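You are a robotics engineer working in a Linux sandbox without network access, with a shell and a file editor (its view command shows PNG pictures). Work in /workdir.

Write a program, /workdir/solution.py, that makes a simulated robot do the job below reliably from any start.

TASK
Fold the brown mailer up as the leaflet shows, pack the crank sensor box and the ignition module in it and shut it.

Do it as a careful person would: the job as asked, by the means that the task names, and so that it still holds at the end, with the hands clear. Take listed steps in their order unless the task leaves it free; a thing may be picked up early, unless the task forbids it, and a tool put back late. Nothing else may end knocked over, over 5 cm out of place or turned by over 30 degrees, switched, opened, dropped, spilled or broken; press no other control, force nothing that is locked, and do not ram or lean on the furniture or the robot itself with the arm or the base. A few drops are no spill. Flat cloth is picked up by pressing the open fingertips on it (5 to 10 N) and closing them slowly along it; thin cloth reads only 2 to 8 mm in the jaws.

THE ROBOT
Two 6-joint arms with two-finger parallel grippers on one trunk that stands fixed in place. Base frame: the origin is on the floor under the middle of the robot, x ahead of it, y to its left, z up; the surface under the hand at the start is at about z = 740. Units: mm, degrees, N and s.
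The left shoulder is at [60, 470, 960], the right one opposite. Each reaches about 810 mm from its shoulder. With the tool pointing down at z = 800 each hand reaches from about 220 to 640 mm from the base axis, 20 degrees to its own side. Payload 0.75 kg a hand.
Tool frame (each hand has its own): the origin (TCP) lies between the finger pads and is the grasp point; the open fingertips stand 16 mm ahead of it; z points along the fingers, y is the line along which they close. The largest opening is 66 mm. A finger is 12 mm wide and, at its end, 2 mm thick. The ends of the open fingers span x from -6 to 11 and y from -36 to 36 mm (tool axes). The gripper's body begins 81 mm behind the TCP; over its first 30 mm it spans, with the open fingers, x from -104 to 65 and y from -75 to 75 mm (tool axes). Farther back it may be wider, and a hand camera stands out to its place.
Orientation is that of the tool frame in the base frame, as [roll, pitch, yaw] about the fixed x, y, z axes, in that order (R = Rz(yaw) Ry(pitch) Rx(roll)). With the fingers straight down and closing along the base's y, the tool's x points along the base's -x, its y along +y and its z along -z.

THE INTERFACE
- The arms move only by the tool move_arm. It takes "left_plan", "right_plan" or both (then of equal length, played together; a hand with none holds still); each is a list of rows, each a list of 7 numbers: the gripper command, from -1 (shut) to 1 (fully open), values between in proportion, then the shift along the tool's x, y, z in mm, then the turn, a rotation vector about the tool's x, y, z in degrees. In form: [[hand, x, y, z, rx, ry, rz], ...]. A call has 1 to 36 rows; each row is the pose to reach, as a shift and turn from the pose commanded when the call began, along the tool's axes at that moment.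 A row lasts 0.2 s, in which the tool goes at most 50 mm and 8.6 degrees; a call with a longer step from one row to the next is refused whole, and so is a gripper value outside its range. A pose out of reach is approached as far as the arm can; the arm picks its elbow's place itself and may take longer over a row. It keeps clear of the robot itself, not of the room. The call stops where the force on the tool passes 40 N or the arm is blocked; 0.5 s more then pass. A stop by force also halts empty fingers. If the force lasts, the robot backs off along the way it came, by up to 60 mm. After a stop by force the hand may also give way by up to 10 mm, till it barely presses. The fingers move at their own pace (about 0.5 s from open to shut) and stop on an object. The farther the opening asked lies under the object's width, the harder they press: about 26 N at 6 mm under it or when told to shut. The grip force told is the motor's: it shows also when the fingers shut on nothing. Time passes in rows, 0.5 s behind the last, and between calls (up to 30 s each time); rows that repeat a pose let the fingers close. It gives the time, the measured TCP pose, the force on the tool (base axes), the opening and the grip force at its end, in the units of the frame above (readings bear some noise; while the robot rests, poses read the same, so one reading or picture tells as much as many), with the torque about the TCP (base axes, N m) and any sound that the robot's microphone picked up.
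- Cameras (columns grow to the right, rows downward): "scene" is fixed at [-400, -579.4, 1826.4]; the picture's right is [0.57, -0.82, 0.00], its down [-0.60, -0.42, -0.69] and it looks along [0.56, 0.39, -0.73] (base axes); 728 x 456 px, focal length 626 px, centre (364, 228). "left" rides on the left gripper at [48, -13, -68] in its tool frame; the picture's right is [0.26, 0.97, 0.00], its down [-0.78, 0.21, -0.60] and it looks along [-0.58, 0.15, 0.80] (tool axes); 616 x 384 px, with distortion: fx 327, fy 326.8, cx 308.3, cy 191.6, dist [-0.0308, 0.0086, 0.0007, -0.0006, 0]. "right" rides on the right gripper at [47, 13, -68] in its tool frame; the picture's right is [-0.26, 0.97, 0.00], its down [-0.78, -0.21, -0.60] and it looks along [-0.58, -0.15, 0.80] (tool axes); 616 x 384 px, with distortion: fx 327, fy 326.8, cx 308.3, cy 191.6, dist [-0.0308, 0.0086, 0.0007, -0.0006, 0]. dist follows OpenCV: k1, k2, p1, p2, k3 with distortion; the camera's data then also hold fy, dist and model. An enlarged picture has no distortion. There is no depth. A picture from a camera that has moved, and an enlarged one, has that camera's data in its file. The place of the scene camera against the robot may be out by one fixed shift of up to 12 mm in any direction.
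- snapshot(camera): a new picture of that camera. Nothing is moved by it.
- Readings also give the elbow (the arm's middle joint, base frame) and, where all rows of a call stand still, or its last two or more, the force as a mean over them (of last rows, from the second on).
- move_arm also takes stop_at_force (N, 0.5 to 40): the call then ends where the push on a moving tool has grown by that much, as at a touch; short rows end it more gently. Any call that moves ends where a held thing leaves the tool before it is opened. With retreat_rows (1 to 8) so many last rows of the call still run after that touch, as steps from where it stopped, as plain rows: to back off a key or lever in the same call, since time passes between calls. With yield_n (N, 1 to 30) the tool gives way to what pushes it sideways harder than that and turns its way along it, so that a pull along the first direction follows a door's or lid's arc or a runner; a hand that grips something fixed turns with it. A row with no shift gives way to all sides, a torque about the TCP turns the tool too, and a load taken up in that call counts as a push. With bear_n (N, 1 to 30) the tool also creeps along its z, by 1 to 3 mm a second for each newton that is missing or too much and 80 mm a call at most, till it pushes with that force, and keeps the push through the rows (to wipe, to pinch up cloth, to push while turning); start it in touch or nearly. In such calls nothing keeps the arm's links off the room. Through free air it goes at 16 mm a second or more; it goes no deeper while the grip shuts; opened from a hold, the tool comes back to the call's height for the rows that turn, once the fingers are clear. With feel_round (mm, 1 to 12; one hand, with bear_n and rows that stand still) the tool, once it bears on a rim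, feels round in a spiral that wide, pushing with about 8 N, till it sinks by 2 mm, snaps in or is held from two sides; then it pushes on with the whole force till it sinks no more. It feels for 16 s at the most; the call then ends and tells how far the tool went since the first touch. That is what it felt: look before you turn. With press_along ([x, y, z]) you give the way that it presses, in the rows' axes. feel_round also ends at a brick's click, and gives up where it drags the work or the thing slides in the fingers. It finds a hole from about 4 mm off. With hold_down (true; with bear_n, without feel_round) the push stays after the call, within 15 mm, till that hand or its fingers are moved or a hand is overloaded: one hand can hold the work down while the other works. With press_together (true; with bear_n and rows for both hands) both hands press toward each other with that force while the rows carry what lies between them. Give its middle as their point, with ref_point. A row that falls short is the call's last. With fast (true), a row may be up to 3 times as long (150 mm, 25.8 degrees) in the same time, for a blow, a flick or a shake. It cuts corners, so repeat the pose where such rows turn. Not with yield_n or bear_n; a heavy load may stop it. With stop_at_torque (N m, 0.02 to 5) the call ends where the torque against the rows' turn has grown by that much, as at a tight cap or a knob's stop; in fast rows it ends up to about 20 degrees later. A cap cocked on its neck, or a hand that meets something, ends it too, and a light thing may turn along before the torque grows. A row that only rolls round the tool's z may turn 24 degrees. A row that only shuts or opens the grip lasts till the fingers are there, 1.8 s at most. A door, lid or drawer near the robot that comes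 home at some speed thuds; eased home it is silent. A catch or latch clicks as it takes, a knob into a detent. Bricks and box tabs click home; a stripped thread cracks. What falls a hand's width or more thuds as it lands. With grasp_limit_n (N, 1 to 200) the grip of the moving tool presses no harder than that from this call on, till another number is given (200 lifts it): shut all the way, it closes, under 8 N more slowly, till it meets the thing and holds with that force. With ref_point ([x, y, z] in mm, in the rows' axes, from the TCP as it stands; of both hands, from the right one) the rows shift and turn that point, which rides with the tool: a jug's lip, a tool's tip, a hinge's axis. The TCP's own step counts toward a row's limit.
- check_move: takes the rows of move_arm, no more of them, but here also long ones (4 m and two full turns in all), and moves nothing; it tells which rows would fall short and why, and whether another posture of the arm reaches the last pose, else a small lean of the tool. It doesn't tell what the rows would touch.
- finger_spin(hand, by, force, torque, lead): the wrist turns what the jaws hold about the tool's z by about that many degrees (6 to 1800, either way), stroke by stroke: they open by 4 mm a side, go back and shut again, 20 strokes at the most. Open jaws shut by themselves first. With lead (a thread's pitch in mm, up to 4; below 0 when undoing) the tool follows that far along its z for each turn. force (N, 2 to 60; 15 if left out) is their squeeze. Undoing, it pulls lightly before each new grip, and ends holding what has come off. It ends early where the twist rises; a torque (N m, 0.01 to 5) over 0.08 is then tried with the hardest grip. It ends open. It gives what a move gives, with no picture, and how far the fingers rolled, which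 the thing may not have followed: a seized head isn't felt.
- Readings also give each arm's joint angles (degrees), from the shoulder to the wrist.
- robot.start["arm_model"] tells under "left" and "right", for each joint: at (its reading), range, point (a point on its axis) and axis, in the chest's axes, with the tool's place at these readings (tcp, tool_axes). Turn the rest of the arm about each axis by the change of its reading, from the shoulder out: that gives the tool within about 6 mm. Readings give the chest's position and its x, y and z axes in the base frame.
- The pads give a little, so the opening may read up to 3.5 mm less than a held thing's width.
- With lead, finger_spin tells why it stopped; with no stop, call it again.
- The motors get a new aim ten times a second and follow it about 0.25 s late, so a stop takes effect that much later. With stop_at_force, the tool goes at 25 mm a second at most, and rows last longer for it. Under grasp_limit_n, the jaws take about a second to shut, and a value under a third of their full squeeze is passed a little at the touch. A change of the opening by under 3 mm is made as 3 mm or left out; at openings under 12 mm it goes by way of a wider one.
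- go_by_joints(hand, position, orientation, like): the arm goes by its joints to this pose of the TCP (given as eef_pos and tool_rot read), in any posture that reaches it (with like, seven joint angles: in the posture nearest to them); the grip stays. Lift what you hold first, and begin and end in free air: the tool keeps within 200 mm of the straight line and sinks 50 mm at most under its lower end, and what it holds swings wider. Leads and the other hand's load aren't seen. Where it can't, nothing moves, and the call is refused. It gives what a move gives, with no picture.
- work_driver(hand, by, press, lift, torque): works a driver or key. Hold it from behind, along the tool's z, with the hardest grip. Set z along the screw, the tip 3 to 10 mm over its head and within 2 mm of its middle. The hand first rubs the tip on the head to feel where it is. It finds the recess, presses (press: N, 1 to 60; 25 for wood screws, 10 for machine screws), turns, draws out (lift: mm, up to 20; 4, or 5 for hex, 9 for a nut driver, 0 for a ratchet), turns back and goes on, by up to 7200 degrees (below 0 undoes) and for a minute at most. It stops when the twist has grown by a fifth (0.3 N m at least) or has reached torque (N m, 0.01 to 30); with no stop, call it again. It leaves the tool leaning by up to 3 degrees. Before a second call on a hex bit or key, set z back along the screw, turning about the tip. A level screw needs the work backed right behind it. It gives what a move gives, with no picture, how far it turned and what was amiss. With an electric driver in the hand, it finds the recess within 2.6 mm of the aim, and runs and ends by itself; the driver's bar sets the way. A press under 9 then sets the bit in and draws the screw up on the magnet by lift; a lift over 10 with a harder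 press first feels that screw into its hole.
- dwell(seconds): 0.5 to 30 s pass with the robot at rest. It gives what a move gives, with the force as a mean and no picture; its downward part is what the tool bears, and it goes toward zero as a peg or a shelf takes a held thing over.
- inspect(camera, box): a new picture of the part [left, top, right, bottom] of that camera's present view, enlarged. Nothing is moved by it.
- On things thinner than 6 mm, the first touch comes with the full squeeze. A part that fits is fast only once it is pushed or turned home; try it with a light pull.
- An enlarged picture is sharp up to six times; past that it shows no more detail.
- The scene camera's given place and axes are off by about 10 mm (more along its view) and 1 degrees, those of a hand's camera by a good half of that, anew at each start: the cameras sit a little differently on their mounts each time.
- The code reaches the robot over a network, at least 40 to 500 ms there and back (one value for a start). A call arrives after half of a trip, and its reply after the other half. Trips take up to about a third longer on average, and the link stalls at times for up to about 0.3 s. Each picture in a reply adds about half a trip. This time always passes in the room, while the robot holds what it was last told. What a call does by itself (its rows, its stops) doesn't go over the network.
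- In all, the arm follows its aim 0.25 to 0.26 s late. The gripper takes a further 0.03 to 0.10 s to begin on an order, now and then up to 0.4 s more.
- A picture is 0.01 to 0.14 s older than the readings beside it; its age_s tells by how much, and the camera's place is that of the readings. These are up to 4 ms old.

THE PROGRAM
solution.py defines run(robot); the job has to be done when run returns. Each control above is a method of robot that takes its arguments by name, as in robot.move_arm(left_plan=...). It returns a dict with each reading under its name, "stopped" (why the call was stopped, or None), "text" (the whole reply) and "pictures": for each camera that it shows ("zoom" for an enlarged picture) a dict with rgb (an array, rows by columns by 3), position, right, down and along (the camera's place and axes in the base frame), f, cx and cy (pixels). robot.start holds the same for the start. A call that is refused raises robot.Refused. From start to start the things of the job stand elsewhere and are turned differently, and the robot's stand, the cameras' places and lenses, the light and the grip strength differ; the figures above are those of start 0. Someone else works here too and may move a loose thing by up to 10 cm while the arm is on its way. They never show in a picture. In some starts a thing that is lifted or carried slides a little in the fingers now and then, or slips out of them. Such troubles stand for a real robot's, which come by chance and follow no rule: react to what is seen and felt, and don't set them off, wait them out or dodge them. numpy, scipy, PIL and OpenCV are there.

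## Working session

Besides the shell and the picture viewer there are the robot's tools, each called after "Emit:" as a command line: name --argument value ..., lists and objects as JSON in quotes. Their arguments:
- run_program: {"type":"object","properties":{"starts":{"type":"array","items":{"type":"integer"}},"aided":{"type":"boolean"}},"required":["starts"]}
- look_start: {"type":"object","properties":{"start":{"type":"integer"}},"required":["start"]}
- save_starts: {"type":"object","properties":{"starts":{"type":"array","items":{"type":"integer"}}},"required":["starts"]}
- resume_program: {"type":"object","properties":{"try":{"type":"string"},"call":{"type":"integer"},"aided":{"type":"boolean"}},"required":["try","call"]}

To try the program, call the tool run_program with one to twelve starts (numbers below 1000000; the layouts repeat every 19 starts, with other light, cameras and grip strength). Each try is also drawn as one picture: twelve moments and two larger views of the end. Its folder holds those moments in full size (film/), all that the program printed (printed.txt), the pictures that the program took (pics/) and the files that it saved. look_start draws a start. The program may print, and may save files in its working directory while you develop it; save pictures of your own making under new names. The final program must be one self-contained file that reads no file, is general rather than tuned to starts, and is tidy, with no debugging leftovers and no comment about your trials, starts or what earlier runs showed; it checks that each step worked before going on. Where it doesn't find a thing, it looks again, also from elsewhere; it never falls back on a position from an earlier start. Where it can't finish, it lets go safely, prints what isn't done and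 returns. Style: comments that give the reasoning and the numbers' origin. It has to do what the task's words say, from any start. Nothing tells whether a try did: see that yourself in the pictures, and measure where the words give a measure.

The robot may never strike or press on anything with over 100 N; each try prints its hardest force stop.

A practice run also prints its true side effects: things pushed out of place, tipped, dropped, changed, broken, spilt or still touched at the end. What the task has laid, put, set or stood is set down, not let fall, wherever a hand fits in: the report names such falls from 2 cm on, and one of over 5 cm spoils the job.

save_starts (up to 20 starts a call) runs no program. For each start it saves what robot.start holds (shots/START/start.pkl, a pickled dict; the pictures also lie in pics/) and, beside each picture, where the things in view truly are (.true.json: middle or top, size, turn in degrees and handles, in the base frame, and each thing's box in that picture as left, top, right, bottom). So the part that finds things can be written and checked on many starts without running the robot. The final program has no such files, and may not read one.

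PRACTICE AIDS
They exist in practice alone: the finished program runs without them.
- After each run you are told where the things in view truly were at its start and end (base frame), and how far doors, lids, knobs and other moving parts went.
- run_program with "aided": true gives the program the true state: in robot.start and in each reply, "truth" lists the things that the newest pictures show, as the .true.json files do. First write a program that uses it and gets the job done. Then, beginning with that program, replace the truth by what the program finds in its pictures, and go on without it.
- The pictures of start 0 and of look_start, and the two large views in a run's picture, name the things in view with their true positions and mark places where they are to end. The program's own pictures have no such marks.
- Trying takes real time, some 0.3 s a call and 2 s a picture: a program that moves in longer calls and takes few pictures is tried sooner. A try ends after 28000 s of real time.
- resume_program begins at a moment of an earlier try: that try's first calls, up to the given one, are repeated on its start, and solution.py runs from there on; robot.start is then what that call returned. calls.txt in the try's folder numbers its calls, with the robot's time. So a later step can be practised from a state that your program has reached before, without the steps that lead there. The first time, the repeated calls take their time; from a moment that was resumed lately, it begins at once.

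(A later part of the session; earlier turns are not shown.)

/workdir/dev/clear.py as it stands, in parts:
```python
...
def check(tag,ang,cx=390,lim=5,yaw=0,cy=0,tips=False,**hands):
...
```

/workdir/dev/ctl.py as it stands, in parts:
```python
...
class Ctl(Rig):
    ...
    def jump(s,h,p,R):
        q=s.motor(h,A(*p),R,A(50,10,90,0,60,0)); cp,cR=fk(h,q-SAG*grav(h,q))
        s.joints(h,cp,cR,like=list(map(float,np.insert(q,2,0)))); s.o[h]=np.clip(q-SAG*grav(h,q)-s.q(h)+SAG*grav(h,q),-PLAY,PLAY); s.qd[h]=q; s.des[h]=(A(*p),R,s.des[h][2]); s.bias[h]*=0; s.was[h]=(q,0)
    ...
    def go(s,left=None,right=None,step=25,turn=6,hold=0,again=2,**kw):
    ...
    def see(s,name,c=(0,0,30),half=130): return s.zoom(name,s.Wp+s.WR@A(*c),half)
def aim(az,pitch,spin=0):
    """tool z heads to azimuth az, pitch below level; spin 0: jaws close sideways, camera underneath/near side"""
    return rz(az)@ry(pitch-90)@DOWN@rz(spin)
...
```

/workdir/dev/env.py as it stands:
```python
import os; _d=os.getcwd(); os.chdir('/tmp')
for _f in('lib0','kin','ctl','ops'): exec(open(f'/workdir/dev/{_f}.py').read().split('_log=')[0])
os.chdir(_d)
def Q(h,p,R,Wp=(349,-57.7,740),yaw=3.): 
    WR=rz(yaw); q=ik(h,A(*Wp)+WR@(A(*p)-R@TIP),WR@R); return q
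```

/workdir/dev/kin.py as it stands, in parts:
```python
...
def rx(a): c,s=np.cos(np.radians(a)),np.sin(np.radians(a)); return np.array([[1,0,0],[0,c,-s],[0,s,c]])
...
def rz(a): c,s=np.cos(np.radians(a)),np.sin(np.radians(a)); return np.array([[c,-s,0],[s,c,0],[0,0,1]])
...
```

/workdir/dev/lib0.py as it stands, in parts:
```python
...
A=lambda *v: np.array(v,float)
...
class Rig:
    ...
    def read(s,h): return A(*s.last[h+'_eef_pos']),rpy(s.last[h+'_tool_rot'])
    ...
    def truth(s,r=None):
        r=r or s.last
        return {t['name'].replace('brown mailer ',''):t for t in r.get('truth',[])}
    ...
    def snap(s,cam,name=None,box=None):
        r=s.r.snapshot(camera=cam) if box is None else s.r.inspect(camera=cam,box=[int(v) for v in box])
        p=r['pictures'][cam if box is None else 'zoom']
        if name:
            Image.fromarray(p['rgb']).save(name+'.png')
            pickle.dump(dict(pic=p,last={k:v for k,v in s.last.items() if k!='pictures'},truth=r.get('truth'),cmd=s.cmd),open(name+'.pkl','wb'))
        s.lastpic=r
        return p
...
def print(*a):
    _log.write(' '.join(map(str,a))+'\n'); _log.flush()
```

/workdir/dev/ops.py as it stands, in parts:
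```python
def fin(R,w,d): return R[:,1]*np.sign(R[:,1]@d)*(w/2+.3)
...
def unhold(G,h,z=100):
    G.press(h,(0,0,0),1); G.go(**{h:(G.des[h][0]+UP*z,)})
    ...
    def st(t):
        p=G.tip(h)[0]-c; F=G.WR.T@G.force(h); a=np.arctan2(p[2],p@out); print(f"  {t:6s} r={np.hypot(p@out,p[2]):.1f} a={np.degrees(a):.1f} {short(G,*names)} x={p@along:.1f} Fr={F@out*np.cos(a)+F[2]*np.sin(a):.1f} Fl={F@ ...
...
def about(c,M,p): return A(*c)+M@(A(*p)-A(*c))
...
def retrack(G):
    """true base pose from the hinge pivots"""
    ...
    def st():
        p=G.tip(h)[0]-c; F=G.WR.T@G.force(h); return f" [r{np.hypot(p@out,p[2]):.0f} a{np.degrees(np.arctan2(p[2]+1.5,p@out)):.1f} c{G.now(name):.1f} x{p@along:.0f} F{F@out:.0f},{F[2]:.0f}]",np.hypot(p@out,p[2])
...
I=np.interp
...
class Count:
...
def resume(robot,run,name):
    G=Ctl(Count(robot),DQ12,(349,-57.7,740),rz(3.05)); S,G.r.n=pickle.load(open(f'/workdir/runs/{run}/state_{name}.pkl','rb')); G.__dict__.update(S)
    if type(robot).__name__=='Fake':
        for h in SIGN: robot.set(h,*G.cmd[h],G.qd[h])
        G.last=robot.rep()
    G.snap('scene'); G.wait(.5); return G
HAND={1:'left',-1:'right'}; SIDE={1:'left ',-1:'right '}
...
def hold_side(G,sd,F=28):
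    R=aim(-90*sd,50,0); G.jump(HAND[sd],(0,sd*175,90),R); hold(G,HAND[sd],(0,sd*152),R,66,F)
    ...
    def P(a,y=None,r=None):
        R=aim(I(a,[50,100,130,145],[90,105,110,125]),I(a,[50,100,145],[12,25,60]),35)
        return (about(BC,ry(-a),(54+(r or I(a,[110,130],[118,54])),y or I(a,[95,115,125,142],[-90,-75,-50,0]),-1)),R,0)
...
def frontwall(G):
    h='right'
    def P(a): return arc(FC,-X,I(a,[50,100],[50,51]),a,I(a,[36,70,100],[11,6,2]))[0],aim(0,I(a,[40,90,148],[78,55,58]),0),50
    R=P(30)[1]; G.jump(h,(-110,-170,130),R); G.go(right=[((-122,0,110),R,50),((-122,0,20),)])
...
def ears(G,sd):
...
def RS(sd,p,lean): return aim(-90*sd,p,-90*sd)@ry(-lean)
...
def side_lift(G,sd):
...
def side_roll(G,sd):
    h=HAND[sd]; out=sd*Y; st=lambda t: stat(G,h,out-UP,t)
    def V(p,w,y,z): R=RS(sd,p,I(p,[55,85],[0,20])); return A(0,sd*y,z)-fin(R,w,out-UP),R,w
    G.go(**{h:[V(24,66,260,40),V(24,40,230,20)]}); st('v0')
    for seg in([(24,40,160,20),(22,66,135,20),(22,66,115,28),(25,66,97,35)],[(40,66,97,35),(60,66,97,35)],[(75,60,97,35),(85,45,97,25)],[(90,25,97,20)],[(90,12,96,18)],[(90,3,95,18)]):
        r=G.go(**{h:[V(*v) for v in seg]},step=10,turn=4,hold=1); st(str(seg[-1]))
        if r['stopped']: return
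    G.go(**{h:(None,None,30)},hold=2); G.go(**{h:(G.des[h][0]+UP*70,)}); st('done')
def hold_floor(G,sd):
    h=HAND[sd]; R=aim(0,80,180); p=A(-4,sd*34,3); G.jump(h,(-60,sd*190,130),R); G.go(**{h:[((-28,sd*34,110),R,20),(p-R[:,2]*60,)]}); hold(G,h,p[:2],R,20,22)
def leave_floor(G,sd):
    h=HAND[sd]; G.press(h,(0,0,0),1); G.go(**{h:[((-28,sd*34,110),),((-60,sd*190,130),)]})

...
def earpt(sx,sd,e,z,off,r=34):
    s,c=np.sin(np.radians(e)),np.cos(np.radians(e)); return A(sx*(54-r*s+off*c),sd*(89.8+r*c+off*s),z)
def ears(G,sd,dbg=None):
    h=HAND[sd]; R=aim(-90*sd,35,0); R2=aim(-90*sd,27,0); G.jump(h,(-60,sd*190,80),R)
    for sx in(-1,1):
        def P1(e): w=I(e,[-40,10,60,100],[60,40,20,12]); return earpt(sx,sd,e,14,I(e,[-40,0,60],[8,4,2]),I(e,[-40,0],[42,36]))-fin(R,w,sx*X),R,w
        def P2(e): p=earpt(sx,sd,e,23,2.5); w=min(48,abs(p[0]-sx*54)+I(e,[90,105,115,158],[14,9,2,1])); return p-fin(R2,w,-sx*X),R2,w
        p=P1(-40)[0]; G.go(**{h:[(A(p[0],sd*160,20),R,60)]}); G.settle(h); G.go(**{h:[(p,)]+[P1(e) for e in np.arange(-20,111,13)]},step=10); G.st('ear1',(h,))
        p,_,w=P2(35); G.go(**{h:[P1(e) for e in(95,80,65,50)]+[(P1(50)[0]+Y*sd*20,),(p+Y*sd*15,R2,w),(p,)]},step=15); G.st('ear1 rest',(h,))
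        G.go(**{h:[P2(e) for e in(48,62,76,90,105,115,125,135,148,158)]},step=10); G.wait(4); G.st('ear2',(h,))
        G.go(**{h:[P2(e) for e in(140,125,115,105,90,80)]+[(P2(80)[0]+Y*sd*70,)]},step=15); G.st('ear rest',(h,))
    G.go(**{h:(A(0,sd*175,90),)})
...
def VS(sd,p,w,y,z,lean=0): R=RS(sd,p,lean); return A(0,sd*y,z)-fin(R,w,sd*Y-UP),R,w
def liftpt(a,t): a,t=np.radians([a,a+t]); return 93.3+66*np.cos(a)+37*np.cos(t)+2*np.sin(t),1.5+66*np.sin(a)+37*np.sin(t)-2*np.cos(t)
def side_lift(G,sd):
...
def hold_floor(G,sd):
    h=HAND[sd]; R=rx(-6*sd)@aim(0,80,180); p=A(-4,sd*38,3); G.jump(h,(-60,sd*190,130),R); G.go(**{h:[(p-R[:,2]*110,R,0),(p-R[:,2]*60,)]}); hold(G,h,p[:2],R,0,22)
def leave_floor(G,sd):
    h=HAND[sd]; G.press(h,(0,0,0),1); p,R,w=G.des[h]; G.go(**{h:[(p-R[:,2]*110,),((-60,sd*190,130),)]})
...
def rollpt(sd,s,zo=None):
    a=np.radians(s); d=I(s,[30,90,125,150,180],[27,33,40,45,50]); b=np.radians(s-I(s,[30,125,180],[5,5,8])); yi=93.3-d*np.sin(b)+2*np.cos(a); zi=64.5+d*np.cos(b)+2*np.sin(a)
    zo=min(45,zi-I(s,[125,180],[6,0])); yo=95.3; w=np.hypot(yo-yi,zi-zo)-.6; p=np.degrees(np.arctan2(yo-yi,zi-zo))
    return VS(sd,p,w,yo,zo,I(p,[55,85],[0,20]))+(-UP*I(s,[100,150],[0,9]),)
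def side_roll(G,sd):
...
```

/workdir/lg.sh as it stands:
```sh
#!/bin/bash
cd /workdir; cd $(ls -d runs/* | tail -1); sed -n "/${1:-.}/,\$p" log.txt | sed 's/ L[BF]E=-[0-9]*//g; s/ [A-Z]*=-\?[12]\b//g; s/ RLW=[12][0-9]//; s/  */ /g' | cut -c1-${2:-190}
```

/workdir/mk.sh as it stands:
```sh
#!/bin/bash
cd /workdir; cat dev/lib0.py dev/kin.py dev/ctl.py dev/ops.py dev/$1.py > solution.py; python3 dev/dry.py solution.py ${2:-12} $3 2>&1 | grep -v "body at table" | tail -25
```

```bash
cd /workdir; ./lg.sh | sed 's/tip=//; s/ e=\[[^]]*\]//'
```

```text
hold t=116 | L [ 1.8 150.6 6.3] F=[ 3. -6. 24.] w=66 B[ 0 -2 2]/-0/0 BW=51
bw2 t=127 | R [22.9 -7.4 43.1] F=[-3. -5. 3.] w=0 B[-1 -1 2]/-0/0 BW=130 FW=25
 F28 a=150.4 B[-2 -1 1]/-1/0 BW=150 FW=25 RBE=-32
bw3 t=143 | R [10.2 -6.8 28.8] F=[6. 2. 7.] w=0 B[-2 -1 1]/-1/0 BW=151 FW=25 RBE=-40
bw rest t=148 | R [ 84.1 -171.8 68.7] F=[ 4. 0. -3.] w=0 B[-2 -1 2]/-1/0 BW=90 FW=25 RBE=-20
 retrack [-1.7 -0.6 0. ] -1.0
fw2 t=157 | R [-24.1 6.7 38.1] F=[-5. -4. 2.] w=50 B[2 0 2]/1/0 BW=90 FW=132 RBE=-20
 F31 a=149.7 B[2 0 1]/1/0 BW=90 FW=148 RBE=-20 RFE=-25
fw3 t=174 | R [-15.2 3.7 27.2] F=[-5. 3. 5.] w=50 B[2 0 1]/1/0 BW=90 FW=147 RBE=-20 RFE=-26
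fw rest t=179 | R [ -85.4 -169.2 121. ] F=[ 1. 2. -2.] w=50 B[2 0 2]/1/0 BW=90 FW=88 RFE=-12
 retrack [2. 0.3 0. ] 0.6
MARK walls 95
ear1 t=190 | R [-10.8 -80.8 13.9] F=[-3. -3. 1.] w=12 B[0 0 2]/0/0 BW=90 FW=85 RBE=-20 RFE=109
ear1 rest t=193 | R [ -53.4 -117.9 22.6] F=[-2. -1. 3.] w=31 B[0 0 2]/0/0 FW=85 RBE=-20 RFE=54
ear2 t=200 | R [-45.2 -62.4 21.1] F=[-1. -3. 1.] w=16 B[2 1 2]/1/0 BW=89 FW=89 RBE=-20 RFE=155
ear rest t=203 | R [ -44.7 -166.8 21. ] F=[ 2. 0. -3.] w=48 B[2 1 2]/1/0 FW=85 RBE=-20 RFE=90
ear1 t=212 | R [ 14.6 -82.3 15.7] F=[-3. -3. 3.] w=12 B[2 1 2]/1/0 BW=87 FW=85 RBE=104 RFE=90
ear1 rest t=214 | R [ 52.9 -120.1 23.6] F=[-3. -1. 2.] w=31 B[2 1 2]/1/0 BW=87 RBE=52 RFE=90
ear2 t=221 | R [ 51.4 -63.4 24.2] F=[-3. -3. 3.] w=16 B[2 1 2]/1/0 BW=88 RBE=154 RFE=90
ear rest t=224 | R [ 44.6 -170. 23.1] F=[ 3. 0. -3.] w=48 B[1 2 2]/0/0 FW=85 RBE=89 RFE=89
 retrack [1.3 1.1 0. ] 0.5
MARK earsR 114
hold t=234 | R [ 0.2 -151.9 6.1] F=[ 3. 2. 31.] w=65 B[1 0 2]/1/0 FW=85 RBE=89 RFE=89
 retrack [0.8 0.5 0. ] 0.2
ear1 t=246 | L [-12.6 79.9 14. ] F=[-1. 3. 2.] w=12 B[0 0 2]/0/0 FW=84 LFE=112 RBE=89 RFE=89
ear1 rest t=250 | L [-53.7 118.8 24.1] F=[-2. 1. 2.] w=32 B[0 0 2]/0/0 FW=84 LFE=56 RBE=89 RFE=89
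ear2 t=257 | L [-46.4 60. 22.2] F=[-0. 3. 2.] w=16 B[1 0 2]/-1/0 BW=89 FW=87 LFE=157 RBE=89 RFE=89
ear rest t=260 | L [-43.8 166.9 24.7] F=[ 1. -1. -3.] w=48 B[1 0 2]/-1/0 FW=84 LFE=91 RBE=89 RFE=89
ear1 t=266 | L [12. 79.2 12.4] F=[-3. 2. 2.] w=12 B[1 0 2]/-1/0 BW=87 LBE=111 LFE=91 RBE=89 RFE=89
ear1 rest t=270 | L [ 51. 115.7 22.8] F=[-3. 1. 2.] w=32 B[0 0 2]/0/0 BW=87 LBE=55 LFE=87 RBE=89 RFE=89
ear2 t=277 | L [49.6 61.3 22.4] F=[-2. 4. 1.] w=16 B[0 0 2]/0/0 BW=89 LBE=156 LFE=87 RBE=89 RFE=89
ear rest t=280 | L [ 44.1 167.3 22.5] F=[ 4. -1. -2.] w=48 B[-1 0 2]/0/0 FW=84 LBE=90 LFE=87 RBE=89 RFE=89
seat t=287 | L [ 6.6 86.8 56.8] F=[1. 1. 8.] w=44 B[-1 0 2]/0/0 BW=87 LBE=103 LFE=81 RBE=89 RFE=89
seated t=290 | L [ 1.1 173.4 100.4] F=[ 2. -1. -3.] w=45 B[-1 0 2]/0/0 FW=88 LBE=90 LFE=77 RBE=89 RFE=89
 retrack [-0.8 -0.1 0. ] 0.4
MARK ears 146
hold t=303 | L [-3.3 38.4 3.4] F=[ 2. -1. 24.] w=0 B[0 0 1]/-0/0 BW=86 FW=88 LBE=90 LFE=77 RBE=89 RFE=89
 edge [ -1.4 -221.9 0.3] F=[-2. -9. -0.] w=66.0 B[0 0 1]/-0/0 BW=86 FW=88 LBE=90 LFE=77 RBE=89 RFE=89 
 a15 [ -0.5 -214.4 30.7] F=[-1. -6. -0.] w=66.0 B[0 1 1]/-0/0 BW=86 FW=88 LBE=90 LFE=77 RBE=89 RFE=89 RIW=14 RWT=14 
 a31 [ -6.4 -186.2 58.1] F=[-0. -0. -2.] w=65.6 B[0 1 1]/-0/0 BW=86 FW=88 LBE=90 LFE=77 RBE=89 RFE=89 RIW=12 
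 curl [ -0.1 -239.7 8.1] F=[ 2. 0. -3.] w=65.6 B[0 1 1]/-0/0 BW=86 FW=88 LBE=90 LFE=77 RFE=89 RIW=12 
 under [ -0.2 -195.3 5.8] F=[-3. 0. 2.] w=50.0 B[0 1 1]/-0/0 BW=86 FW=88 LBE=90 LFE=77 RBE=89 RFE=89 RIW=12 
 L40 [ -0.1 -155.2 78.3] F=[-1. -1. -2.] w=45.2 B[0 1 1]/-0/0 BW=86 FW=88 LBE=90 LFE=77 RBE=89 RFE=89 RIW=22 ROW=40 RWT=9 
 L94 [ 3. -65.4 93.7] F=[-3. -4. 2.] w=45.2 B[0 1 1]/-0/0 BW=67 FW=88 LBE=90 LFE=77 RBE=91 RFE=90 RIW=32 ROW=90 RWT=16 
 rest [ 1.1 -229.6 70.7] F=[0. 0. 1.] w=45.0 B[0 1 1]/-0/0 BW=68 FW=88 LBE=90 LFE=77 RBE=89 RFE=90 RIW=14 ROW=50 RWT=5 
hold t=355 | L [ -1.6 150.7 5.7] F=[ 1. -1. 29.] w=66 B[1 0 2]/-0/0 FW=88 LBE=90 LFE=77 RBE=89 RFE=90 RIW=14 ROW=50 RWT=5
 retrack [0.7 0. 0. ] 0.3
MARK liftR 179
 w46 [ -0.1 -96. 45.2] F=[-3. -3. 1.] w=45.6 B[0 0 2]/-0/0 BW=68 FW=88 LBE=90 LFE=77 RBE=90 RFE=90 RIW=18 ROW=90 RWT=9 
 w41 [ 4.1 -98. 48.8] F=[-0. -1. 0.] w=42.8 B[0 0 2]/-0/0 BW=68 FW=88 LBE=90 LFE=77 RBE=96 RFE=90 RIW=32 ROW=90 RWT=54 
 w38 [ 0.2 -93.9 41.1] F=[-3. -2. 4.] w=37.0 B[0 0 2]/-0/0 BW=68 FW=88 LBE=90 LFE=77 RBE=95 RFE=90 RIW=75 ROW=90 RWT=55 
 w27 [ 3.8 -93.6 30.9] F=[ 1. -3. 16.] w=29.2 B[0 0 1]/-0/0 BW=68 FW=88 LBE=90 LFE=77 RBE=90 RFE=90 RIW=104 ROW=89 RWT=46 
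 w18 [ 3.8 -93.2 30.5] F=[-6. -6. 20.] w=25.6 B[0 0 1]/-0/0 BW=68 FW=88 LBE=90 LFE=77 RBE=89 RFE=90 RIW=111 ROW=89 RWT=43 
 w10 [ 4.1 -93.3 30.1] F=[-6. -4. 20.] w=24.4 B[0 0 1]/-0/0 BW=68 FW=88 LBE=90 LFE=77 RBE=89 RFE=90 RIW=114 ROW=90 RWT=42 
 sq [ 4.2 -93.1 29.8] F=[-4. -5. 19.] w=23.6 B[0 0 1]/-0/0 BW=68 FW=88 LBE=90 LFE=77 RBE=89 RFE=90 RIW=114 ROW=90 RWT=43 
 open [ 1.7 -93.4 25.7] F=[-1. 1. 4.] w=30.8 B[0 0 2]/-0/0 BW=68 FW=88 LBE=90 LFE=77 RBE=89 RFE=90 RIW=113 ROW=89 RWT=39 
 done [ -8.7 -83.6 83.6] F=[ 3. 12. -8.] w=28.8 B[-7 2 38]/-2/13 BW=68 FW=88 LBE=90 LFE=77 LWT=14 RBE=89 RFE=90 RIW=112 ROW=89 RWT=39 
MARK rollR 189
```

```bash
cd /workdir; grep -o '^ *[A-Za-z0-9 ]* \(tip\|t=\)\|RLW=[-0-9]*\| L=[-0-9]*' runs/039_start12/log.txt | tr '\n' ' ' | sed 's/ tip//g; s/ t=//g; s/  */ /g'; echo; cat > /tmp/c1.py <<'E'
exec(open('/workdir/dev/clear.py').read())
b=dict(front=88,back=88,fearL=87,fearR=87,bearL=87,bearR=87,wingR=17)
print(RS(-1,30,0))
for a in(60,70,80,88,94): check(f'lift{a}',dict(b,outerR=min(a,90),topR=16,innerR=32),cx=405,lim=12,right=VS(-1,30,45,*liftpt(a,46)))
for s in(35,65,95,115,135,155,180): check(f'roll{s}',dict(b,outerR=90,topR=s/2,innerR=s/2),cx=405,lim=12,right=rollpt(-1,s))
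E
python3 /tmp/c1.py; ls runs/039_start12/film
```

```text
hold bw2 L=1 L=1 bw3 L=1 bw rest fw2 L=1 L=1 fw3 L=1 fw rest ear1 ear1 rest ear2 ear rest ear1 ear1 rest ear2 ear rest hold ear1 ear1 rest ear2 ear rest ear1 ear1 rest ear2 ear rest seat seated hold edge a15 a31 curl under L40 L94 L=-1 rest L=-1 hold w46 w41 w38 w27 w18 w10 sq open done 
[[-1.  -0.   0. ]
 [ 0.   0.5  0.9]
 [-0.   0.9 -0.5]]
lift60 
lift70 
lift80 
lift88  r.fin-/wingR 11
lift94  r.fin-/wingR 11
roll35 
roll65 
roll95 
roll115  r.block/tuck 8 r.fin-/outerR 8 r.fin-/topR 8
roll135  r.block/tuck 2 r.fin-/fearR 7 r.fin-/outerR 6 r.fin-/topR 8
roll155  r.block/lid 7 r.block/tuck 5 r.fin+/innerR 9 r.fin-/fearR 6 r.fin-/bearR 8 r.fin-/outerR 5 r.fin-/topR 9
roll180  r.block/lid 6 r.block/tuck 6 r.block/wingR 5 r.fin+/front 8 r.fin+/fearR 8 r.fin+/bearR 9 r.fin+/outerR 10 r.fin+/topR 6 r.fin+/innerR 3 r.fin-/fearR 4 r.fin-/bearR 4 r.fin-/outerR 3 r.fin-/topR 6 r.fin-/innerR 9
00_109s.png
01_109s.png
02_127s.png
03_143s.png
04_162s.png
05_184s.png
06_221s.png
07_247s.png
08_277s.png
09_307s.png
10_343s.png
11_375s.png
```

```bash
cd /workdir
cat > /tmp/c1.py <<'E'
exec(open('/workdir/dev/clear.py').read())
b=dict(front=88,back=89,fearL=87,fearR=87,bearL=87,bearR=87)
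for sd in(-1,):
  for flip in(0,1):
    for cx,cy in((405,0),(350,0)):
      print('flip',flip,cx)
      for s in(35,95,135,180):
        p,R,w,F=rollpt(sd,s); R=R@rz(180*flip); print('  ',s,Q(HAND[sd],p,R,(cx,cy,740),0))
      print('   floor',Q('left',(-4,38,4),rx(-6)@aim(0,80,180*(1-flip)),(cx,cy,740),0))
E
python3 /tmp/c1.py
```

```text
flip 0 405
   35 [ 26.8  43.3 108.7 105.6  62.  -61.6]
   95 [39.9 33.1 98.  41.5 32.8  8.5]
   135 [ 52.4  36.1  92.3 -16.8  35.6  65.9]
   180 [ 54.2  40.   89.9 -25.1  40.8  72. ]
   floor [  53.8   46.6   77.3   -6.4   45.5 -121.6]
flip 0 350
   35 [ 31.   39.5 120.  113.4  62.9 -70.3]
   95 [ 45.   27.6 108.6  46.7  26.6   6.5]
   135 [ 58.2  31.6 101.  -21.2  33.   75.8]
   180 [ 60.   35.8  98.5 -28.2  38.9  81.1]
   floor [  59.1   41.8   87.3   -8.4   41.  -114.5]
flip 1 405
   35 [ 27.3  42.8 110.1 106.5  62.1 117.3]
   95 [  40.5   32.5   99.3   42.1   32.  -171.8]
   135 [  53.    35.8   93.4  -17.4   35.  -112.8]
   180 [  54.8   39.7   91.   -25.6   40.3 -106.8]
   floor [53.2 47.2 76.  -6.1 46.2 57.5]
flip 1 350
   35 [ 31.6  39.1 121.3 114.4  63.1 108.7]
   95 [  45.7   27.1  109.8   47.4   25.8 -173.7]
   135 [  58.9   31.4  101.9  -21.8   32.5 -102.8]
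   180 [ 60.7  35.7  99.3 -28.6  38.5 -97.7]
   floor [58.4 42.1 86.2 -8.2 41.6 64.6]
```

```bash
cd /workdir; cat >> dev/ops.py <<'E'
def upright(G,sd,sx):
    h=HAND[sd]; R=aim(-90*sd,27,0); P=lambda x,y:(A(sx*x,sd*y,45),R,0)
    G.go(**{h:[P(85,125),P(85,78)]}); G.go(**{h:[P(66,78),P(56,78)]},step=4,hold=1); G.st('up',(h,)); G.go(**{h:[P(70,78),P(70,125)]},step=12); G.st('up rest',(h,))
def wang(G,h): G.snap(h); T=G.truth(G.lastpic); return {k:T[k]['now'] for k in T if 'wing' in k or k in('back wall','lid')}
def unwing(G,twists):
    h='right'; R=aim(90,10,0); c=A(54,-82,125); G.jump(h,(48,-190,125),R)
    for t in twists:
        y=-70 if t==0 else -94
        G.go(**{h:[(A(48,-150,125),R,50),(A(52,y,125),)]}); G.go(**{h:(None,None,0)},hold=2)
        if t: G.go(**{h:[(about(c,rz(a),(54,y,125)),rz(a)@R) for a in np.linspace(0,t,5)]})
        G.wait(6); print('twist',t,wang(G,h))
        if t: G.go(**{h:[(about(c,rz(a),(54,y,125)),rz(a)@R) for a in np.linspace(t,0,5)]})
        G.go(**{h:(None,None,50)},hold=2); G.go(**{h:(A(48,-170,125),)}); print('  rest',wang(G,h))
E
sed -i 's/I(a,\[50,100\],\[50,51\]),a,I(a,\[36,70,100\]/I(a,[50,100],[55,57]),a,I(a,[36,70,100]/; s/I(p,\[55,85\],\[0,20\]))+(-UP\*I(s,\[100,150\],\[0,9\]),)/I(p,[50,80],[0,23]))+(-UP*I(s,[100,150],[0,5]),)/' dev/ops.py
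cat > dev/e21.py <<'E'
def run(robot):
    G=resume(robot,'039_start12','walls'); unwing(G,(0,20,35)); retrack(G)
    ears(G,-1); retrack(G); G.mark('earsR')
    unhold(G,'left',60); hold_side(G,-1); retrack(G); ears(G,1); upright(G,1,-1); upright(G,1,1); unhold(G,'right',60); retrack(G); G.mark('ears')
    hold_floor(G,1); side_lift(G,-1); leave_floor(G,1); hold_side(G,1); retrack(G); G.mark('liftR'); side_roll(G,-1); G.mark('rollR'); G.see('end',(0,0,80),200)
E
./mk.sh e21
```

```text
Traceback (most recent call last):
  File "/workdir/dev/dry.py", line 66, in <module>
    f=Fake(); g['run'](f); print('dry ok',f.n,'calls',round(f.t),'s')
              ~~~~~~~~^^^
  File "solution.py", line 473, in run
    G=resume(robot,'039_start12','walls'); unwing(G,(0,20,35)); retrack(G)
                                           ~~~~~~^^^^^^^^^^^^^
  File "solution.py", line 468, in unwing
    if t: G.go(**{h:[(about(c,rz(a),(54,y,125)),rz(a)@R) for a in np.linspace(0,t,5)]})
          ~~~~^^^^^^^^^^^^^^^^^^^^^^^^^^^^^^^^^^^^^^^^^^^^^^^^^^^^^^^^^^^^^^^^^^^^^^^^^
  File "solution.py", line 176, in go
    f=j/k; s.F[h]=FF[h][0]*(1-f)+FF[h][1]*f; q=s.motor(h,a[0]+f*(b[0]-a[0]),a[1]@rotv(w*f),s.qd[h])
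                                               ~~~~~~~^^^^^^^^^^^^^^^^^^^^^^^^^^^^^^^^^^^^^^^^^^^^^
  File "solution.py", line 149, in motor
    if q is None or np.any(q<QLO) or np.any(q>QHI): raise ValueError(f'out of reach {h} {p} {q}')
                                                    ^^^^^^^^^^^^^^^^^^^^^^^^^^^^^^^^^^^^^^^^^^^^^
ValueError: out of reach right [ 60.9 -91.8 125. ] [  21.2   71.    37.5   74.9  102.3 -111.6]
```

Emit:
resume_program --try "039_start12" --call 95 --aided true

```text
start 12: the program crashed; ended at 217 s after 21 calls; force stops 0; side effects: pk box right dust is still touched; pk box left side is still touched; pk box left roll is still touched; picture: runs/040_start12/film.png
truly, at the start (base frame, mm): brown mailer middle [349.0, -58.0, 741.0], turned -87.0 degrees; crank sensor box middle [336.0, -364.0, 749.0], turned 153.0 degrees; brown mailer inside top [353.0, -57.0, 743.0], turned -87.0 degrees; ignition module middle [399.0, 300.0, 748.0], turned -128.0 degrees; brown mailer left wall top middle [340.0, 102.0, 742.0], turned to -0.0 degrees (shut 90.0, open 0.0); brown mailer left outer wall middle [342.0, 67.0, 742.0], turned to -0.0 degrees (shut 90.0, open 0.0); brown mailer left inner wall middle [338.0, 136.0, 742.0], turned to -0.0 degrees (shut 90.0, open 0.0); brown mailer left front ear middle [259.0, 51.0, 742.0], turned to -0.0 degrees (shut 90.0, open 0.0); brown mailer left back ear middle [427.0, 60.0, 741.0], turned to 0.0 degrees (shut 90.0, open 0.0); brown mailer front wall middle [264.0, -62.0, 741.0], turned to 0.0 degrees (shut 90.0, open 0.0); brown mailer back wall middle [434.0, -53.0, 741.0], turned to -0.0 degrees (shut 90.0, open 0.0); brown mailer left lid wing middle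 [513.0, 57.0, 741.0], turned to 0.0 degrees (shut 90.0, open 0.0); brown mailer right inner wall middle [359.0, -252.0, 741.0], turned to -0.0 degrees (shut 90.0, open 0.0); brown mailer right wall top middle [358.0, -217.0, 741.0], turned to -0.0 degrees (shut 90.0, open 0.0); brown mailer right outer wall middle [356.0, -183.0, 741.0], turned to -0.0 degrees (shut 90.0, open 0.0); brown mailer right front ear middle [271.0, -176.0, 741.0], turned to -0.0 degrees (shut 90.0, open 0.0)
truly, at the end (base frame, mm): brown mailer middle [411.0, -2.0, 742.0], turned -87.0 degrees; brown mailer inside top [415.0, -1.0, 743.0], turned -87.0 degrees; ignition module middle [399.0, 300.0, 748.0], turned -128.0 degrees; brown mailer right lid wing middle [469.0, -104.0, 857.0], turned to 0.3 degrees (shut 90.0, open 0.0); brown mailer left wall top middle [404.0, 158.0, 741.0], turned to 0.4 degrees (shut 90.0, open 0.0); brown mailer left inner wall middle [402.0, 192.0, 742.0], turned to 0.1 degrees (shut 90.0, open 0.0); brown mailer left outer wall middle [405.0, 123.0, 741.0], turned to -0.0 degrees (shut 90.0, open 0.0); brown mailer left front ear middle [346.0, 109.0, 771.0], turned to -11.7 degrees (shut 90.0, open 0.0); brown mailer left back ear middle [468.0, 114.0, 772.0], turned to -20.3 degrees (shut 90.0, open 0.0); brown mailer lid middle [464.0, 1.0, 857.0], turned to 1.1 degrees (shut 90.0, open 0.0); brown mailer left lid wing middle [459.0, 106.0, 857.0], turned to 0.1 degrees (shut 90.0, open 0.0); brown mailer tuck flap middle [463.0, 1.0, 937.0], turned to -0.9 degrees (shut 90.0, open 0.0); brown mailer right outer wall middle [417.0, -126.0, 742.0], turned to 0.2 degrees (shut 90.0, open 0.0); brown mailer back wall middle [465.0, 1.0, 773.0], turned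 to 90.0 degrees (shut 90.0, open 0.0); brown mailer right wall top middle [419.0, -161.0, 742.0], turned to -0.0 degrees (shut 90.0, open 0.0); brown mailer right front ear middle [357.0, -118.0, 771.0], turned to -11.7 degrees (shut 90.0, open 0.0)
truly, parts that move: brown mailer left wall top turns from 90 (shut) to 0 (open) degrees: -0 at the start, -0.1 to 0.8 on the way, 0.4 at the end; brown mailer left outer wall turns from 90 (shut) to 0 (open) degrees: -0 at the start, -0.8 to -0 on the way, -0 at the end; brown mailer left inner wall turns from 90 (shut) to 0 (open) degrees: -0 at the start, -0 to 0.1 on the way, 0.1 at the end; brown mailer left front ear turns from 90 (shut) to 0 (open) degrees: -0 at the start, -25.8 to -0 on the way, -11.7 at the end; brown mailer left back ear turns from 90 (shut) to 0 (open) degrees: 0 at the start, -40.5 to 0.1 on the way, -20.3 at the end; brown mailer front wall turns from 90 (shut) to 0 (open) degrees: 0 at the start, 0 to 147.6 on the way, 87.5 at the end; brown mailer back wall turns from 90 (shut) to 0 (open) degrees: -0 at the start, -0 to 151.1 on the way, 90 at the end; brown mailer left lid wing turns from 90 (shut) to 0 (open) degrees: 0 at the start, 0 to 0.1 on the way, 0.1 at the end
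Traceback (most recent call last):
  File "solution.py", line 473, in run
    G=resume(robot,'039_start12','walls'); unwing(G,(0,20,35)); retrack(G)
                                           ~~~~~~^^^^^^^^^^^^^
  File "solution.py", line 468, in unwing
    if t: G.go(**{h:[(about(c,rz(a),(54,y,125)),rz(a)@R) for a in np.linspace(0,t,5)]})
          ~~~~^^^^^^^^^^^^^^^^^^^^^^^^^^^^^^^^^^^^^^^^^^^^^^^^^^^^^^^^^^^^^^^^^^^^^^^^^
  File "solution.py", line 176, in go
    f=j/k; s.F[h]=FF[h][0]*(1-f)+FF[h][1]*f; q=s.motor(h,a[0]+f*(b[0]-a[0]),a[1]@rotv(w*f),s.qd[h])
                                               ~~~~~~~^^^^^^^^^^^^^^^^^^^^^^^^^^^^^^^^^^^^^^^^^^^^^
  File "solution.py", line 149, in motor
    if q is None or np.any(q<QLO) or np.any(q>QHI): raise ValueError(f'out of reach {h} {p} {q}')
                                                    ^^^^^^^^^^^^^^^^^^^^^^^^^^^^^^^^^^^^^^^^^^^^^
ValueError: out of reach right [ 60.9 -91.8 125. ] [  21.2   71.    37.5   74.9  102.3 -111.6]
```

```bash
cd /workdir; ./lg.sh | sed 's/tip=//; s/ e=\[[^]]*\]//' | grep -v '^ear[12]'
```

```text
twist 0 {'right lid wing': 6.7, 'lid': 0.7, 'left lid wing': 0.1, 'back wall': 90.3}
 rest {'right lid wing': 12.2, 'left lid wing': 0.1, 'back wall': 90.4}
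twist 20 {'right lid wing': -19.0, 'lid': 1.3, 'left lid wing': 0.1, 'back wall': 89.6}
 rest {'right lid wing': 0.1, 'left lid wing': 0.1, 'back wall': 88.3}
```

```bash
cd /workdir; sed -i 's/unwing(G,(0,20,35))/unwing(G,(20,))/' dev/e21.py; sed -i "s/h='right'; R=aim(90,10,0); c=A(54,-82,125)/h='right'; R=aim(90,18,0); c=A(54,-82,125)/; s/(48,-190,125),R)/(48,-190,145),R)/; s/(A(48,-150,125),R,50)/(A(48,-150,135),R,50)/" dev/ops.py; ./mk.sh e21
```

```text
!! call 69: hands near (np.float64(15.0), (np.int64(67), np.int64(23)))
dry ok 88 calls 196 s
```

Emit:
resume_program --try "039_start12" --call 95 --aided true

```text
start 12: the program ran to its end; ended at 384 s after 102 calls; force stops 0; side effects: pk box right roll is still touched; pk box right inner is still touched; pk box left side is still touched; pk box left roll is still touched; picture: runs/041_start12/film.png
truly, at the start (base frame, mm): brown mailer middle [349.0, -58.0, 741.0], turned -87.0 degrees; crank sensor box middle [336.0, -364.0, 749.0], turned 153.0 degrees; brown mailer inside top [353.0, -57.0, 743.0], turned -87.0 degrees; ignition module middle [399.0, 300.0, 748.0], turned -128.0 degrees; brown mailer left wall top middle [340.0, 102.0, 742.0], turned to -0.0 degrees (shut 90.0, open 0.0); brown mailer left outer wall middle [342.0, 67.0, 742.0], turned to -0.0 degrees (shut 90.0, open 0.0); brown mailer left inner wall middle [338.0, 136.0, 742.0], turned to -0.0 degrees (shut 90.0, open 0.0); brown mailer left front ear middle [259.0, 51.0, 742.0], turned to -0.0 degrees (shut 90.0, open 0.0); brown mailer left back ear middle [427.0, 60.0, 741.0], turned to 0.0 degrees (shut 90.0, open 0.0); brown mailer front wall middle [264.0, -62.0, 741.0], turned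 to 0.0 degrees (shut 90.0, open 0.0); brown mailer back wall middle [434.0, -53.0, 741.0], turned to -0.0 degrees (shut 90.0, open 0.0); brown mailer left lid wing middle [513.0, 57.0, 741.0], turned to 0.0 degrees (shut 90.0, open 0.0); brown mailer right inner wall middle [359.0, -252.0, 741.0], turned to -0.0 degrees (shut 90.0, open 0.0); brown mailer right wall top middle [358.0, -217.0, 741.0], turned to -0.0 degrees (shut 90.0, open 0.0); brown mailer right outer wall middle [356.0, -183.0, 741.0], turned to -0.0 degrees (shut 90.0, open 0.0); brown mailer right front ear middle [271.0, -176.0, 741.0], turned to -0.0 degrees (shut 90.0, open 0.0)
truly, at the end (base frame, mm): brown mailer middle [425.0, 4.0, 754.0], turned -86.0 degrees; brown mailer inside top [429.0, 5.0, 755.0], turned -86.0 degrees; ignition module middle [398.0, 302.0, 748.0], turned -128.0 degrees; brown mailer left wall top middle [413.0, 163.0, 741.0], turned to 0.8 degrees (shut 90.0, open 0.0); brown mailer left inner wall middle [410.0, 197.0, 742.0], turned to 0.2 degrees (shut 90.0, open 0.0); brown mailer left outer wall middle [415.0, 128.0, 742.0], turned to 6.2 degrees (shut 90.0, open 0.0); brown mailer right inner wall middle [439.0, -177.0, 804.0], turned to 4.4 degrees (shut 90.0, open 0.0); brown mailer right wall top middle [437.0, -152.0, 780.0], turned to 28.2 degrees (shut 90.0, open 0.0); brown mailer right back ear middle [493.0, -100.0, 797.0], turned to 8.8 degrees (shut 90.0, open 0.0); brown mailer left back ear middle [461.0, 113.0, 776.0], turned to 59.6 degrees (shut 90.0, open 0.0); brown mailer right outer wall middle [435.0, -119.0, 772.0], turned to 4.9 degrees (shut 90.0, open 0.0); brown mailer left front ear middle [384.0, 96.0, 775.0], turned to 86.1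 degrees (shut 90.0, open 0.0); brown mailer right front ear middle [397.0, -93.0, 798.0], turned to 67.4 degrees (shut 90.0, open 0.0); brown mailer right lid wing middle [522.0, -80.0, 875.0], turned to 0.5 degrees (shut 90.0, open 0.0); brown mailer left lid wing middle [506.0, 129.0, 850.0], turned to 0.1 degrees (shut 90.0, open 0.0); brown mailer front wall middle [368.0, 4.0, 785.0], turned to 83.8 degrees (shut 90.0, open 0.0)
truly, parts that move: brown mailer left wall top turns from 90 (shut) to 0 (open) degrees: -0 at the start, -0.3 to 0.8 on the way, 0.8 at the end; brown mailer left outer wall turns from 90 (shut) to 0 (open) degrees: -0 at the start, -2.1 to 6.2 on the way, 6.2 at the end; brown mailer left inner wall turns from 90 (shut) to 0 (open) degrees: -0 at the start, -0.1 to 0.2 on the way, 0.2 at the end; brown mailer left front ear turns from 90 (shut) to 0 (open) degrees: -0 at the start, -11.7 to 156.6 on the way, 86.1 at the end; brown mailer left back ear turns from 90 (shut) to 0 (open) degrees: 0 at the start, -20.3 to 103.9 on the way, 59.6 at the end; brown mailer front wall turns from 90 (shut) to 0 (open) degrees: 0 at the start, 0 to 92.5 on the way, 83.8 at the end; brown mailer back wall turns from 90 (shut) to 0 (open) degrees: -0 at the start, -0 to 103 on the way, 71.5 at the end; brown mailer left lid wing turns from 90 (shut) to 0 (open) degrees: 0 at the start, 0 to 0.1 on the way, 0.1 at the end
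```

```bash
cd /workdir; ./lg.sh | sed 's/tip=//; s/ e=\[[^]]*\]//' | grep -v '^ear[12]'
```

```text
twist 20 {'right lid wing': -19.0, 'lid': 1.3, 'left lid wing': 0.1, 'back wall': 89.1}
 rest {'right lid wing': 0.5, 'left lid wing': 0.1}
 retrack [-0.2 0. 0. ] -0.2
ear rest t=223 | R [ -41.7 -168.1 24.3] F=[ 2. 1. -3.] w=48 B[10 7 2]/2/0 BW=88 RBE=-20 RFE=68
ear rest t=244 | R [ 44.6 -168.6 21.2] F=[ 4. 0. -2.] w=48 B[7 6 2]/1/0 BW=90 RBE=9 RFE=68
 retrack [6.5 5.9 0. ] 0.9
MARK earsR 127
hold t=255 | R [ 1.9 -151.4 6.4] F=[ 3. 3. 26.] w=65 B[ 1 -3 2]/1/0 FW=78 RBE=9 RFE=67
 retrack [ 0.8 -2.6 0. ] 1.2
ear rest t=278 | L [-43.7 167.4 22.2] F=[ 2. -0. -2.] w=48 B[ 4 -1 2]/-2/0 FW=82 LFE=91 RBE=9 RFE=67
ear rest t=299 | L [ 44.2 168.6 21.1] F=[ 4. -2. -2.] w=48 B[ 7 -3 2]/-3/0 FW=81 LBE=60 LFE=86 RBE=9 RFE=67
up t=305 | L [-58.3 79.2 43.8] F=[-3. 1. 2.] w=0 B[ 7 -3 2]/-3/0 FW=83 LBE=60 LFE=86 RBE=9 RFE=67
up rest t=307 | L [-71.2 126.2 43.4] F=[ 1. -1. -3.] w=0 B[ 7 -3 2]/-3/0 FW=84 LBE=60 LFE=86 RBE=9 RFE=67
up t=312 | L [61.7 84.1 43.2] F=[ 4. -2. -2.] w=0 B[ 3 -1 2]/-2/0 BW=93 LBE=60 LFE=86 RBE=9 RFE=67
up rest t=314 | L [ 69.7 126.8 42.4] F=[ 3. -2. -3.] w=0 B[ 3 -1 2]/-2/0 BW=91 LBE=60 LFE=86 RBE=9 RFE=67
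 retrack [ 3.2 -1.2 0. ] -1.4
MARK ears 161
hold t=328 | L [-4.9 40. 3.5] F=[ 0. -1. 22.] w=0 B[0 0 1]/1/0 BW=90 FW=84 LBE=60 LFE=86 RBE=9 RFE=67
 edge [ -1.1 -221.6 0.5] F=[-2. -9. -0.] w=66.0 B[0 1 1]/-0/0 BW=90 FW=84 LBE=60 LFE=86 RBE=9 RFE=67 
 a15 [ -0.9 -214.9 29.7] F=[ 0. -9. 0.] w=66.0 B[0 1 1]/-0/0 BW=90 FW=84 LBE=60 LFE=86 RBE=9 RFE=67 RIW=14 RWT=14 
 a31 [ -8.7 -186.5 53.9] F=[-0. -0. -3.] w=65.8 B[0 1 1]/-0/0 BW=72 FW=84 LBE=60 LFE=86 RBE=10 RFE=67 RIW=26 ROW=6 RWT=31 
 curl [ -0.2 -238.9 6.8] F=[-1. 0. -1.] w=65.6 B[0 1 1]/-0/0 BW=72 FW=84 LBE=60 LFE=86 RBE=8 RFE=67 RIW=10 RWT=12 
 under [ -1.1 -194.9 5.4] F=[-3. -1. 3.] w=50.0 B[0 1 1]/-0/0 BW=72 FW=84 LBE=60 LFE=86 RBE=8 RFE=67 RIW=10 RWT=12 
 L40 [ -0.8 -152.4 79.1] F=[-0. -0. -2.] w=45.2 B[0 1 1]/-0/0 BW=72 FW=84 LBE=60 LFE=86 RBE=9 RFE=67 RIW=10 RWT=23 
 L94 [ -2.1 -60.1 93. ] F=[-3. -2. 0.] w=45.2 B[0 1 1]/-0/0 BW=72 FW=84 LBE=60 LFE=86 RBE=9 RFE=67 RWT=23 
 rest [ 0.2 -229.9 69.2] F=[1. 0. 1.] w=45.2 B[0 1 1]/-0/0 BW=72 FW=84 LBE=60 LFE=86 RBE=9 RFE=67 RIW=10 RWT=23 
hold t=378 | L [ 0.4 151. 6.1] F=[ 3. -3. 26.] w=65 B[1 0 2]/1/0 FW=84 LBE=60 LFE=86 RBE=9 RFE=67 RIW=10 RWT=23
 retrack [0.5 0.1 0. ] -0.1
MARK liftR 193
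 STOP stopped in row 16 (right hand): the arm was blocked; the commanded pose is now the measured one
 w46 [ 44.9 -155. 41. ] F=[ 1. -0. -1.] w=45.8 B[ 2 3 14]/1/7 FW=84 LBE=60 LFE=86 LOW=6 RBE=9 RFE=67 RIW=4 ROW=5 RWT=28 
MARK rollR 195
```

```bash
cd /workdir; ./lg.sh | sed 's/tip=//' | grep '^ear[12]'; sed -n '95,112p' runs/041_start12/calls.txt | cut -c1-150
```

```text
ear1 t=210 | R [ -8.7 -81.2 16.8] e=[ 4.5 -1.8 2.8] F=[-3. -3. -0.] w=12 B[0 0 2]/0/0 BW=88 FW=85 RBE=-20 RFE=107
ear1 rest t=213 | R [ -51.4 -118.3 25.2] e=[1.1 0.8 2.2] F=[-2. 0. 2.] w=31 B[0 0 2]/0/0 FW=85 RBE=-20 RFE=53
ear2 t=220 | R [-31.4 -85.8 13.3] e=[ 15.9 -26.6 -9.7] F=[ -5. -21. 2.] w=17 B[10 7 4]/2/2 FW=92 RBE=-20 RFE=92
ear1 t=231 | R [ 13. -80.5 13.4] e=[-0.2 -1.1 -0.6] F=[-3. -2. 2.] w=12 B[10 6 2]/2/0 BW=88 FW=78 RBE=7 RFE=97
ear1 rest t=234 | R [ 51.7 -117.1 22.7] e=[-0.9 2. -0.3] F=[-3. -2. 2.] w=32 B[10 6 2]/2/0 BW=88 RBE=7 RFE=68
ear2 t=241 | R [ 53.8 -64.6 24.2] e=[ 6.5 -5.4 1.2] F=[-2. -2. 2.] w=16 B[9 6 2]/2/0 BW=103 RBE=9 RFE=68
ear1 t=265 | L [-9.5 81.2 15.3] e=[3.7 1.9 1.3] F=[-1. 2. 2.] w=13 B[ 3 -1 2]/-1/0 BW=89 FW=84 LFE=111 RBE=9 RFE=67
ear1 rest t=268 | L [-50.2 119.4 24.5] e=[2.3 0.3 1.5] F=[-0. 1. 1.] w=32 B[ 3 -1 2]/-1/0 FW=84 LFE=55 RBE=9 RFE=67
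ear2 t=275 | L [-43.3 60.5 22.9] e=[ 4. 1.3 -0.1] F=[-1. 3. 2.] w=16 B[ 4 -1 2]/-2/0 BW=88 FW=84 LFE=157 RBE=9 RFE=67
ear1 t=287 | L [13.4 82.3 12.7] e=[ 0.2 2.9 -1.3] F=[-3. 3. 2.] w=12 B[ 3 -1 2]/-2/0 BW=88 FW=82 LBE=103 LFE=91 RBE=9 RFE=67
ear1 rest t=289 | L [ 49.7 120.1 22.1] e=[-2.9 1. -0.9] F=[-2. 2. 2.] w=32 B[ 2 -1 2]/-1/0 BW=88 LBE=51 LFE=86 RBE=9 RFE=67
ear2 t=296 | L [66.8 78.8 20.6] e=[19.5 19.6 -2.4] F=[0. 9. 2.] w=17 B[13 -5 6]/-5/3 BW=91 LBE=104 LFE=86 RBE=9 RFE=67
95 178.8 s move_arm
96 178.9 s snapshot
97 180.1 s dwell
98 183.8 s go_by_joints
99 185.4 s move_arm
100 187.0 s move_arm
101 188.7 s move_arm
102 195.3 s dwell
103 195.4 s snapshot
104 197.1 s move_arm
105 198.7 s move_arm
106 200.1 s move_arm
107 200.2 s snapshot
108 201.6 s go_by_joints
109 202.9 s move_arm
110 203.9 s move_arm
111 204.9 s move_arm
112 205.9 s move_arm
```

```bash
cd /workdir; python3 - <<'E'
s=open('dev/ops.py').read()
s=s.replace("def P2(e): p=earpt(sx,sd,e,23,2.5); w=min(48,abs(p[0]-sx*54)+I(e,[90,105,115,158],[14,9,2,1])); return p-fin(R2,w,-sx*X),R2,w","def P2(e,gap=16): p=earpt(sx,sd,e,23,2.5); w=abs(p[0]-sx*54)+gap; return p-fin(R2,w,-sx*X),R2,w")
s=s.replace("G.go(**{h:[P2(e) for e in(48,62,76,90,105,115,125,135,148,158)]},step=10); G.wait(4)","G.go(**{h:[P2(e) for e in(48,62,76,90,105,120)]},step=10); G.st('ear120',(h,)); G.go(**{h:[P2(122,7),P2(128,3),P2(138,2),P2(148,1),P2(158,1)]},step=10); G.wait(4)")
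s=s.replace("G.go(**{h:[P2(e) for e in(140,125,115,105,90,80)]+","G.go(**{h:[P2(140,1),P2(125,1),P2(115,2),P2(105,6),P2(90),P2(80)]+")
open('dev/ops.py','w').write(s)
E
./mk.sh e21
```

```text
!! call 73: hands near (np.float64(15.0), (np.int64(67), np.int64(23)))
dry ok 92 calls 200 s
```

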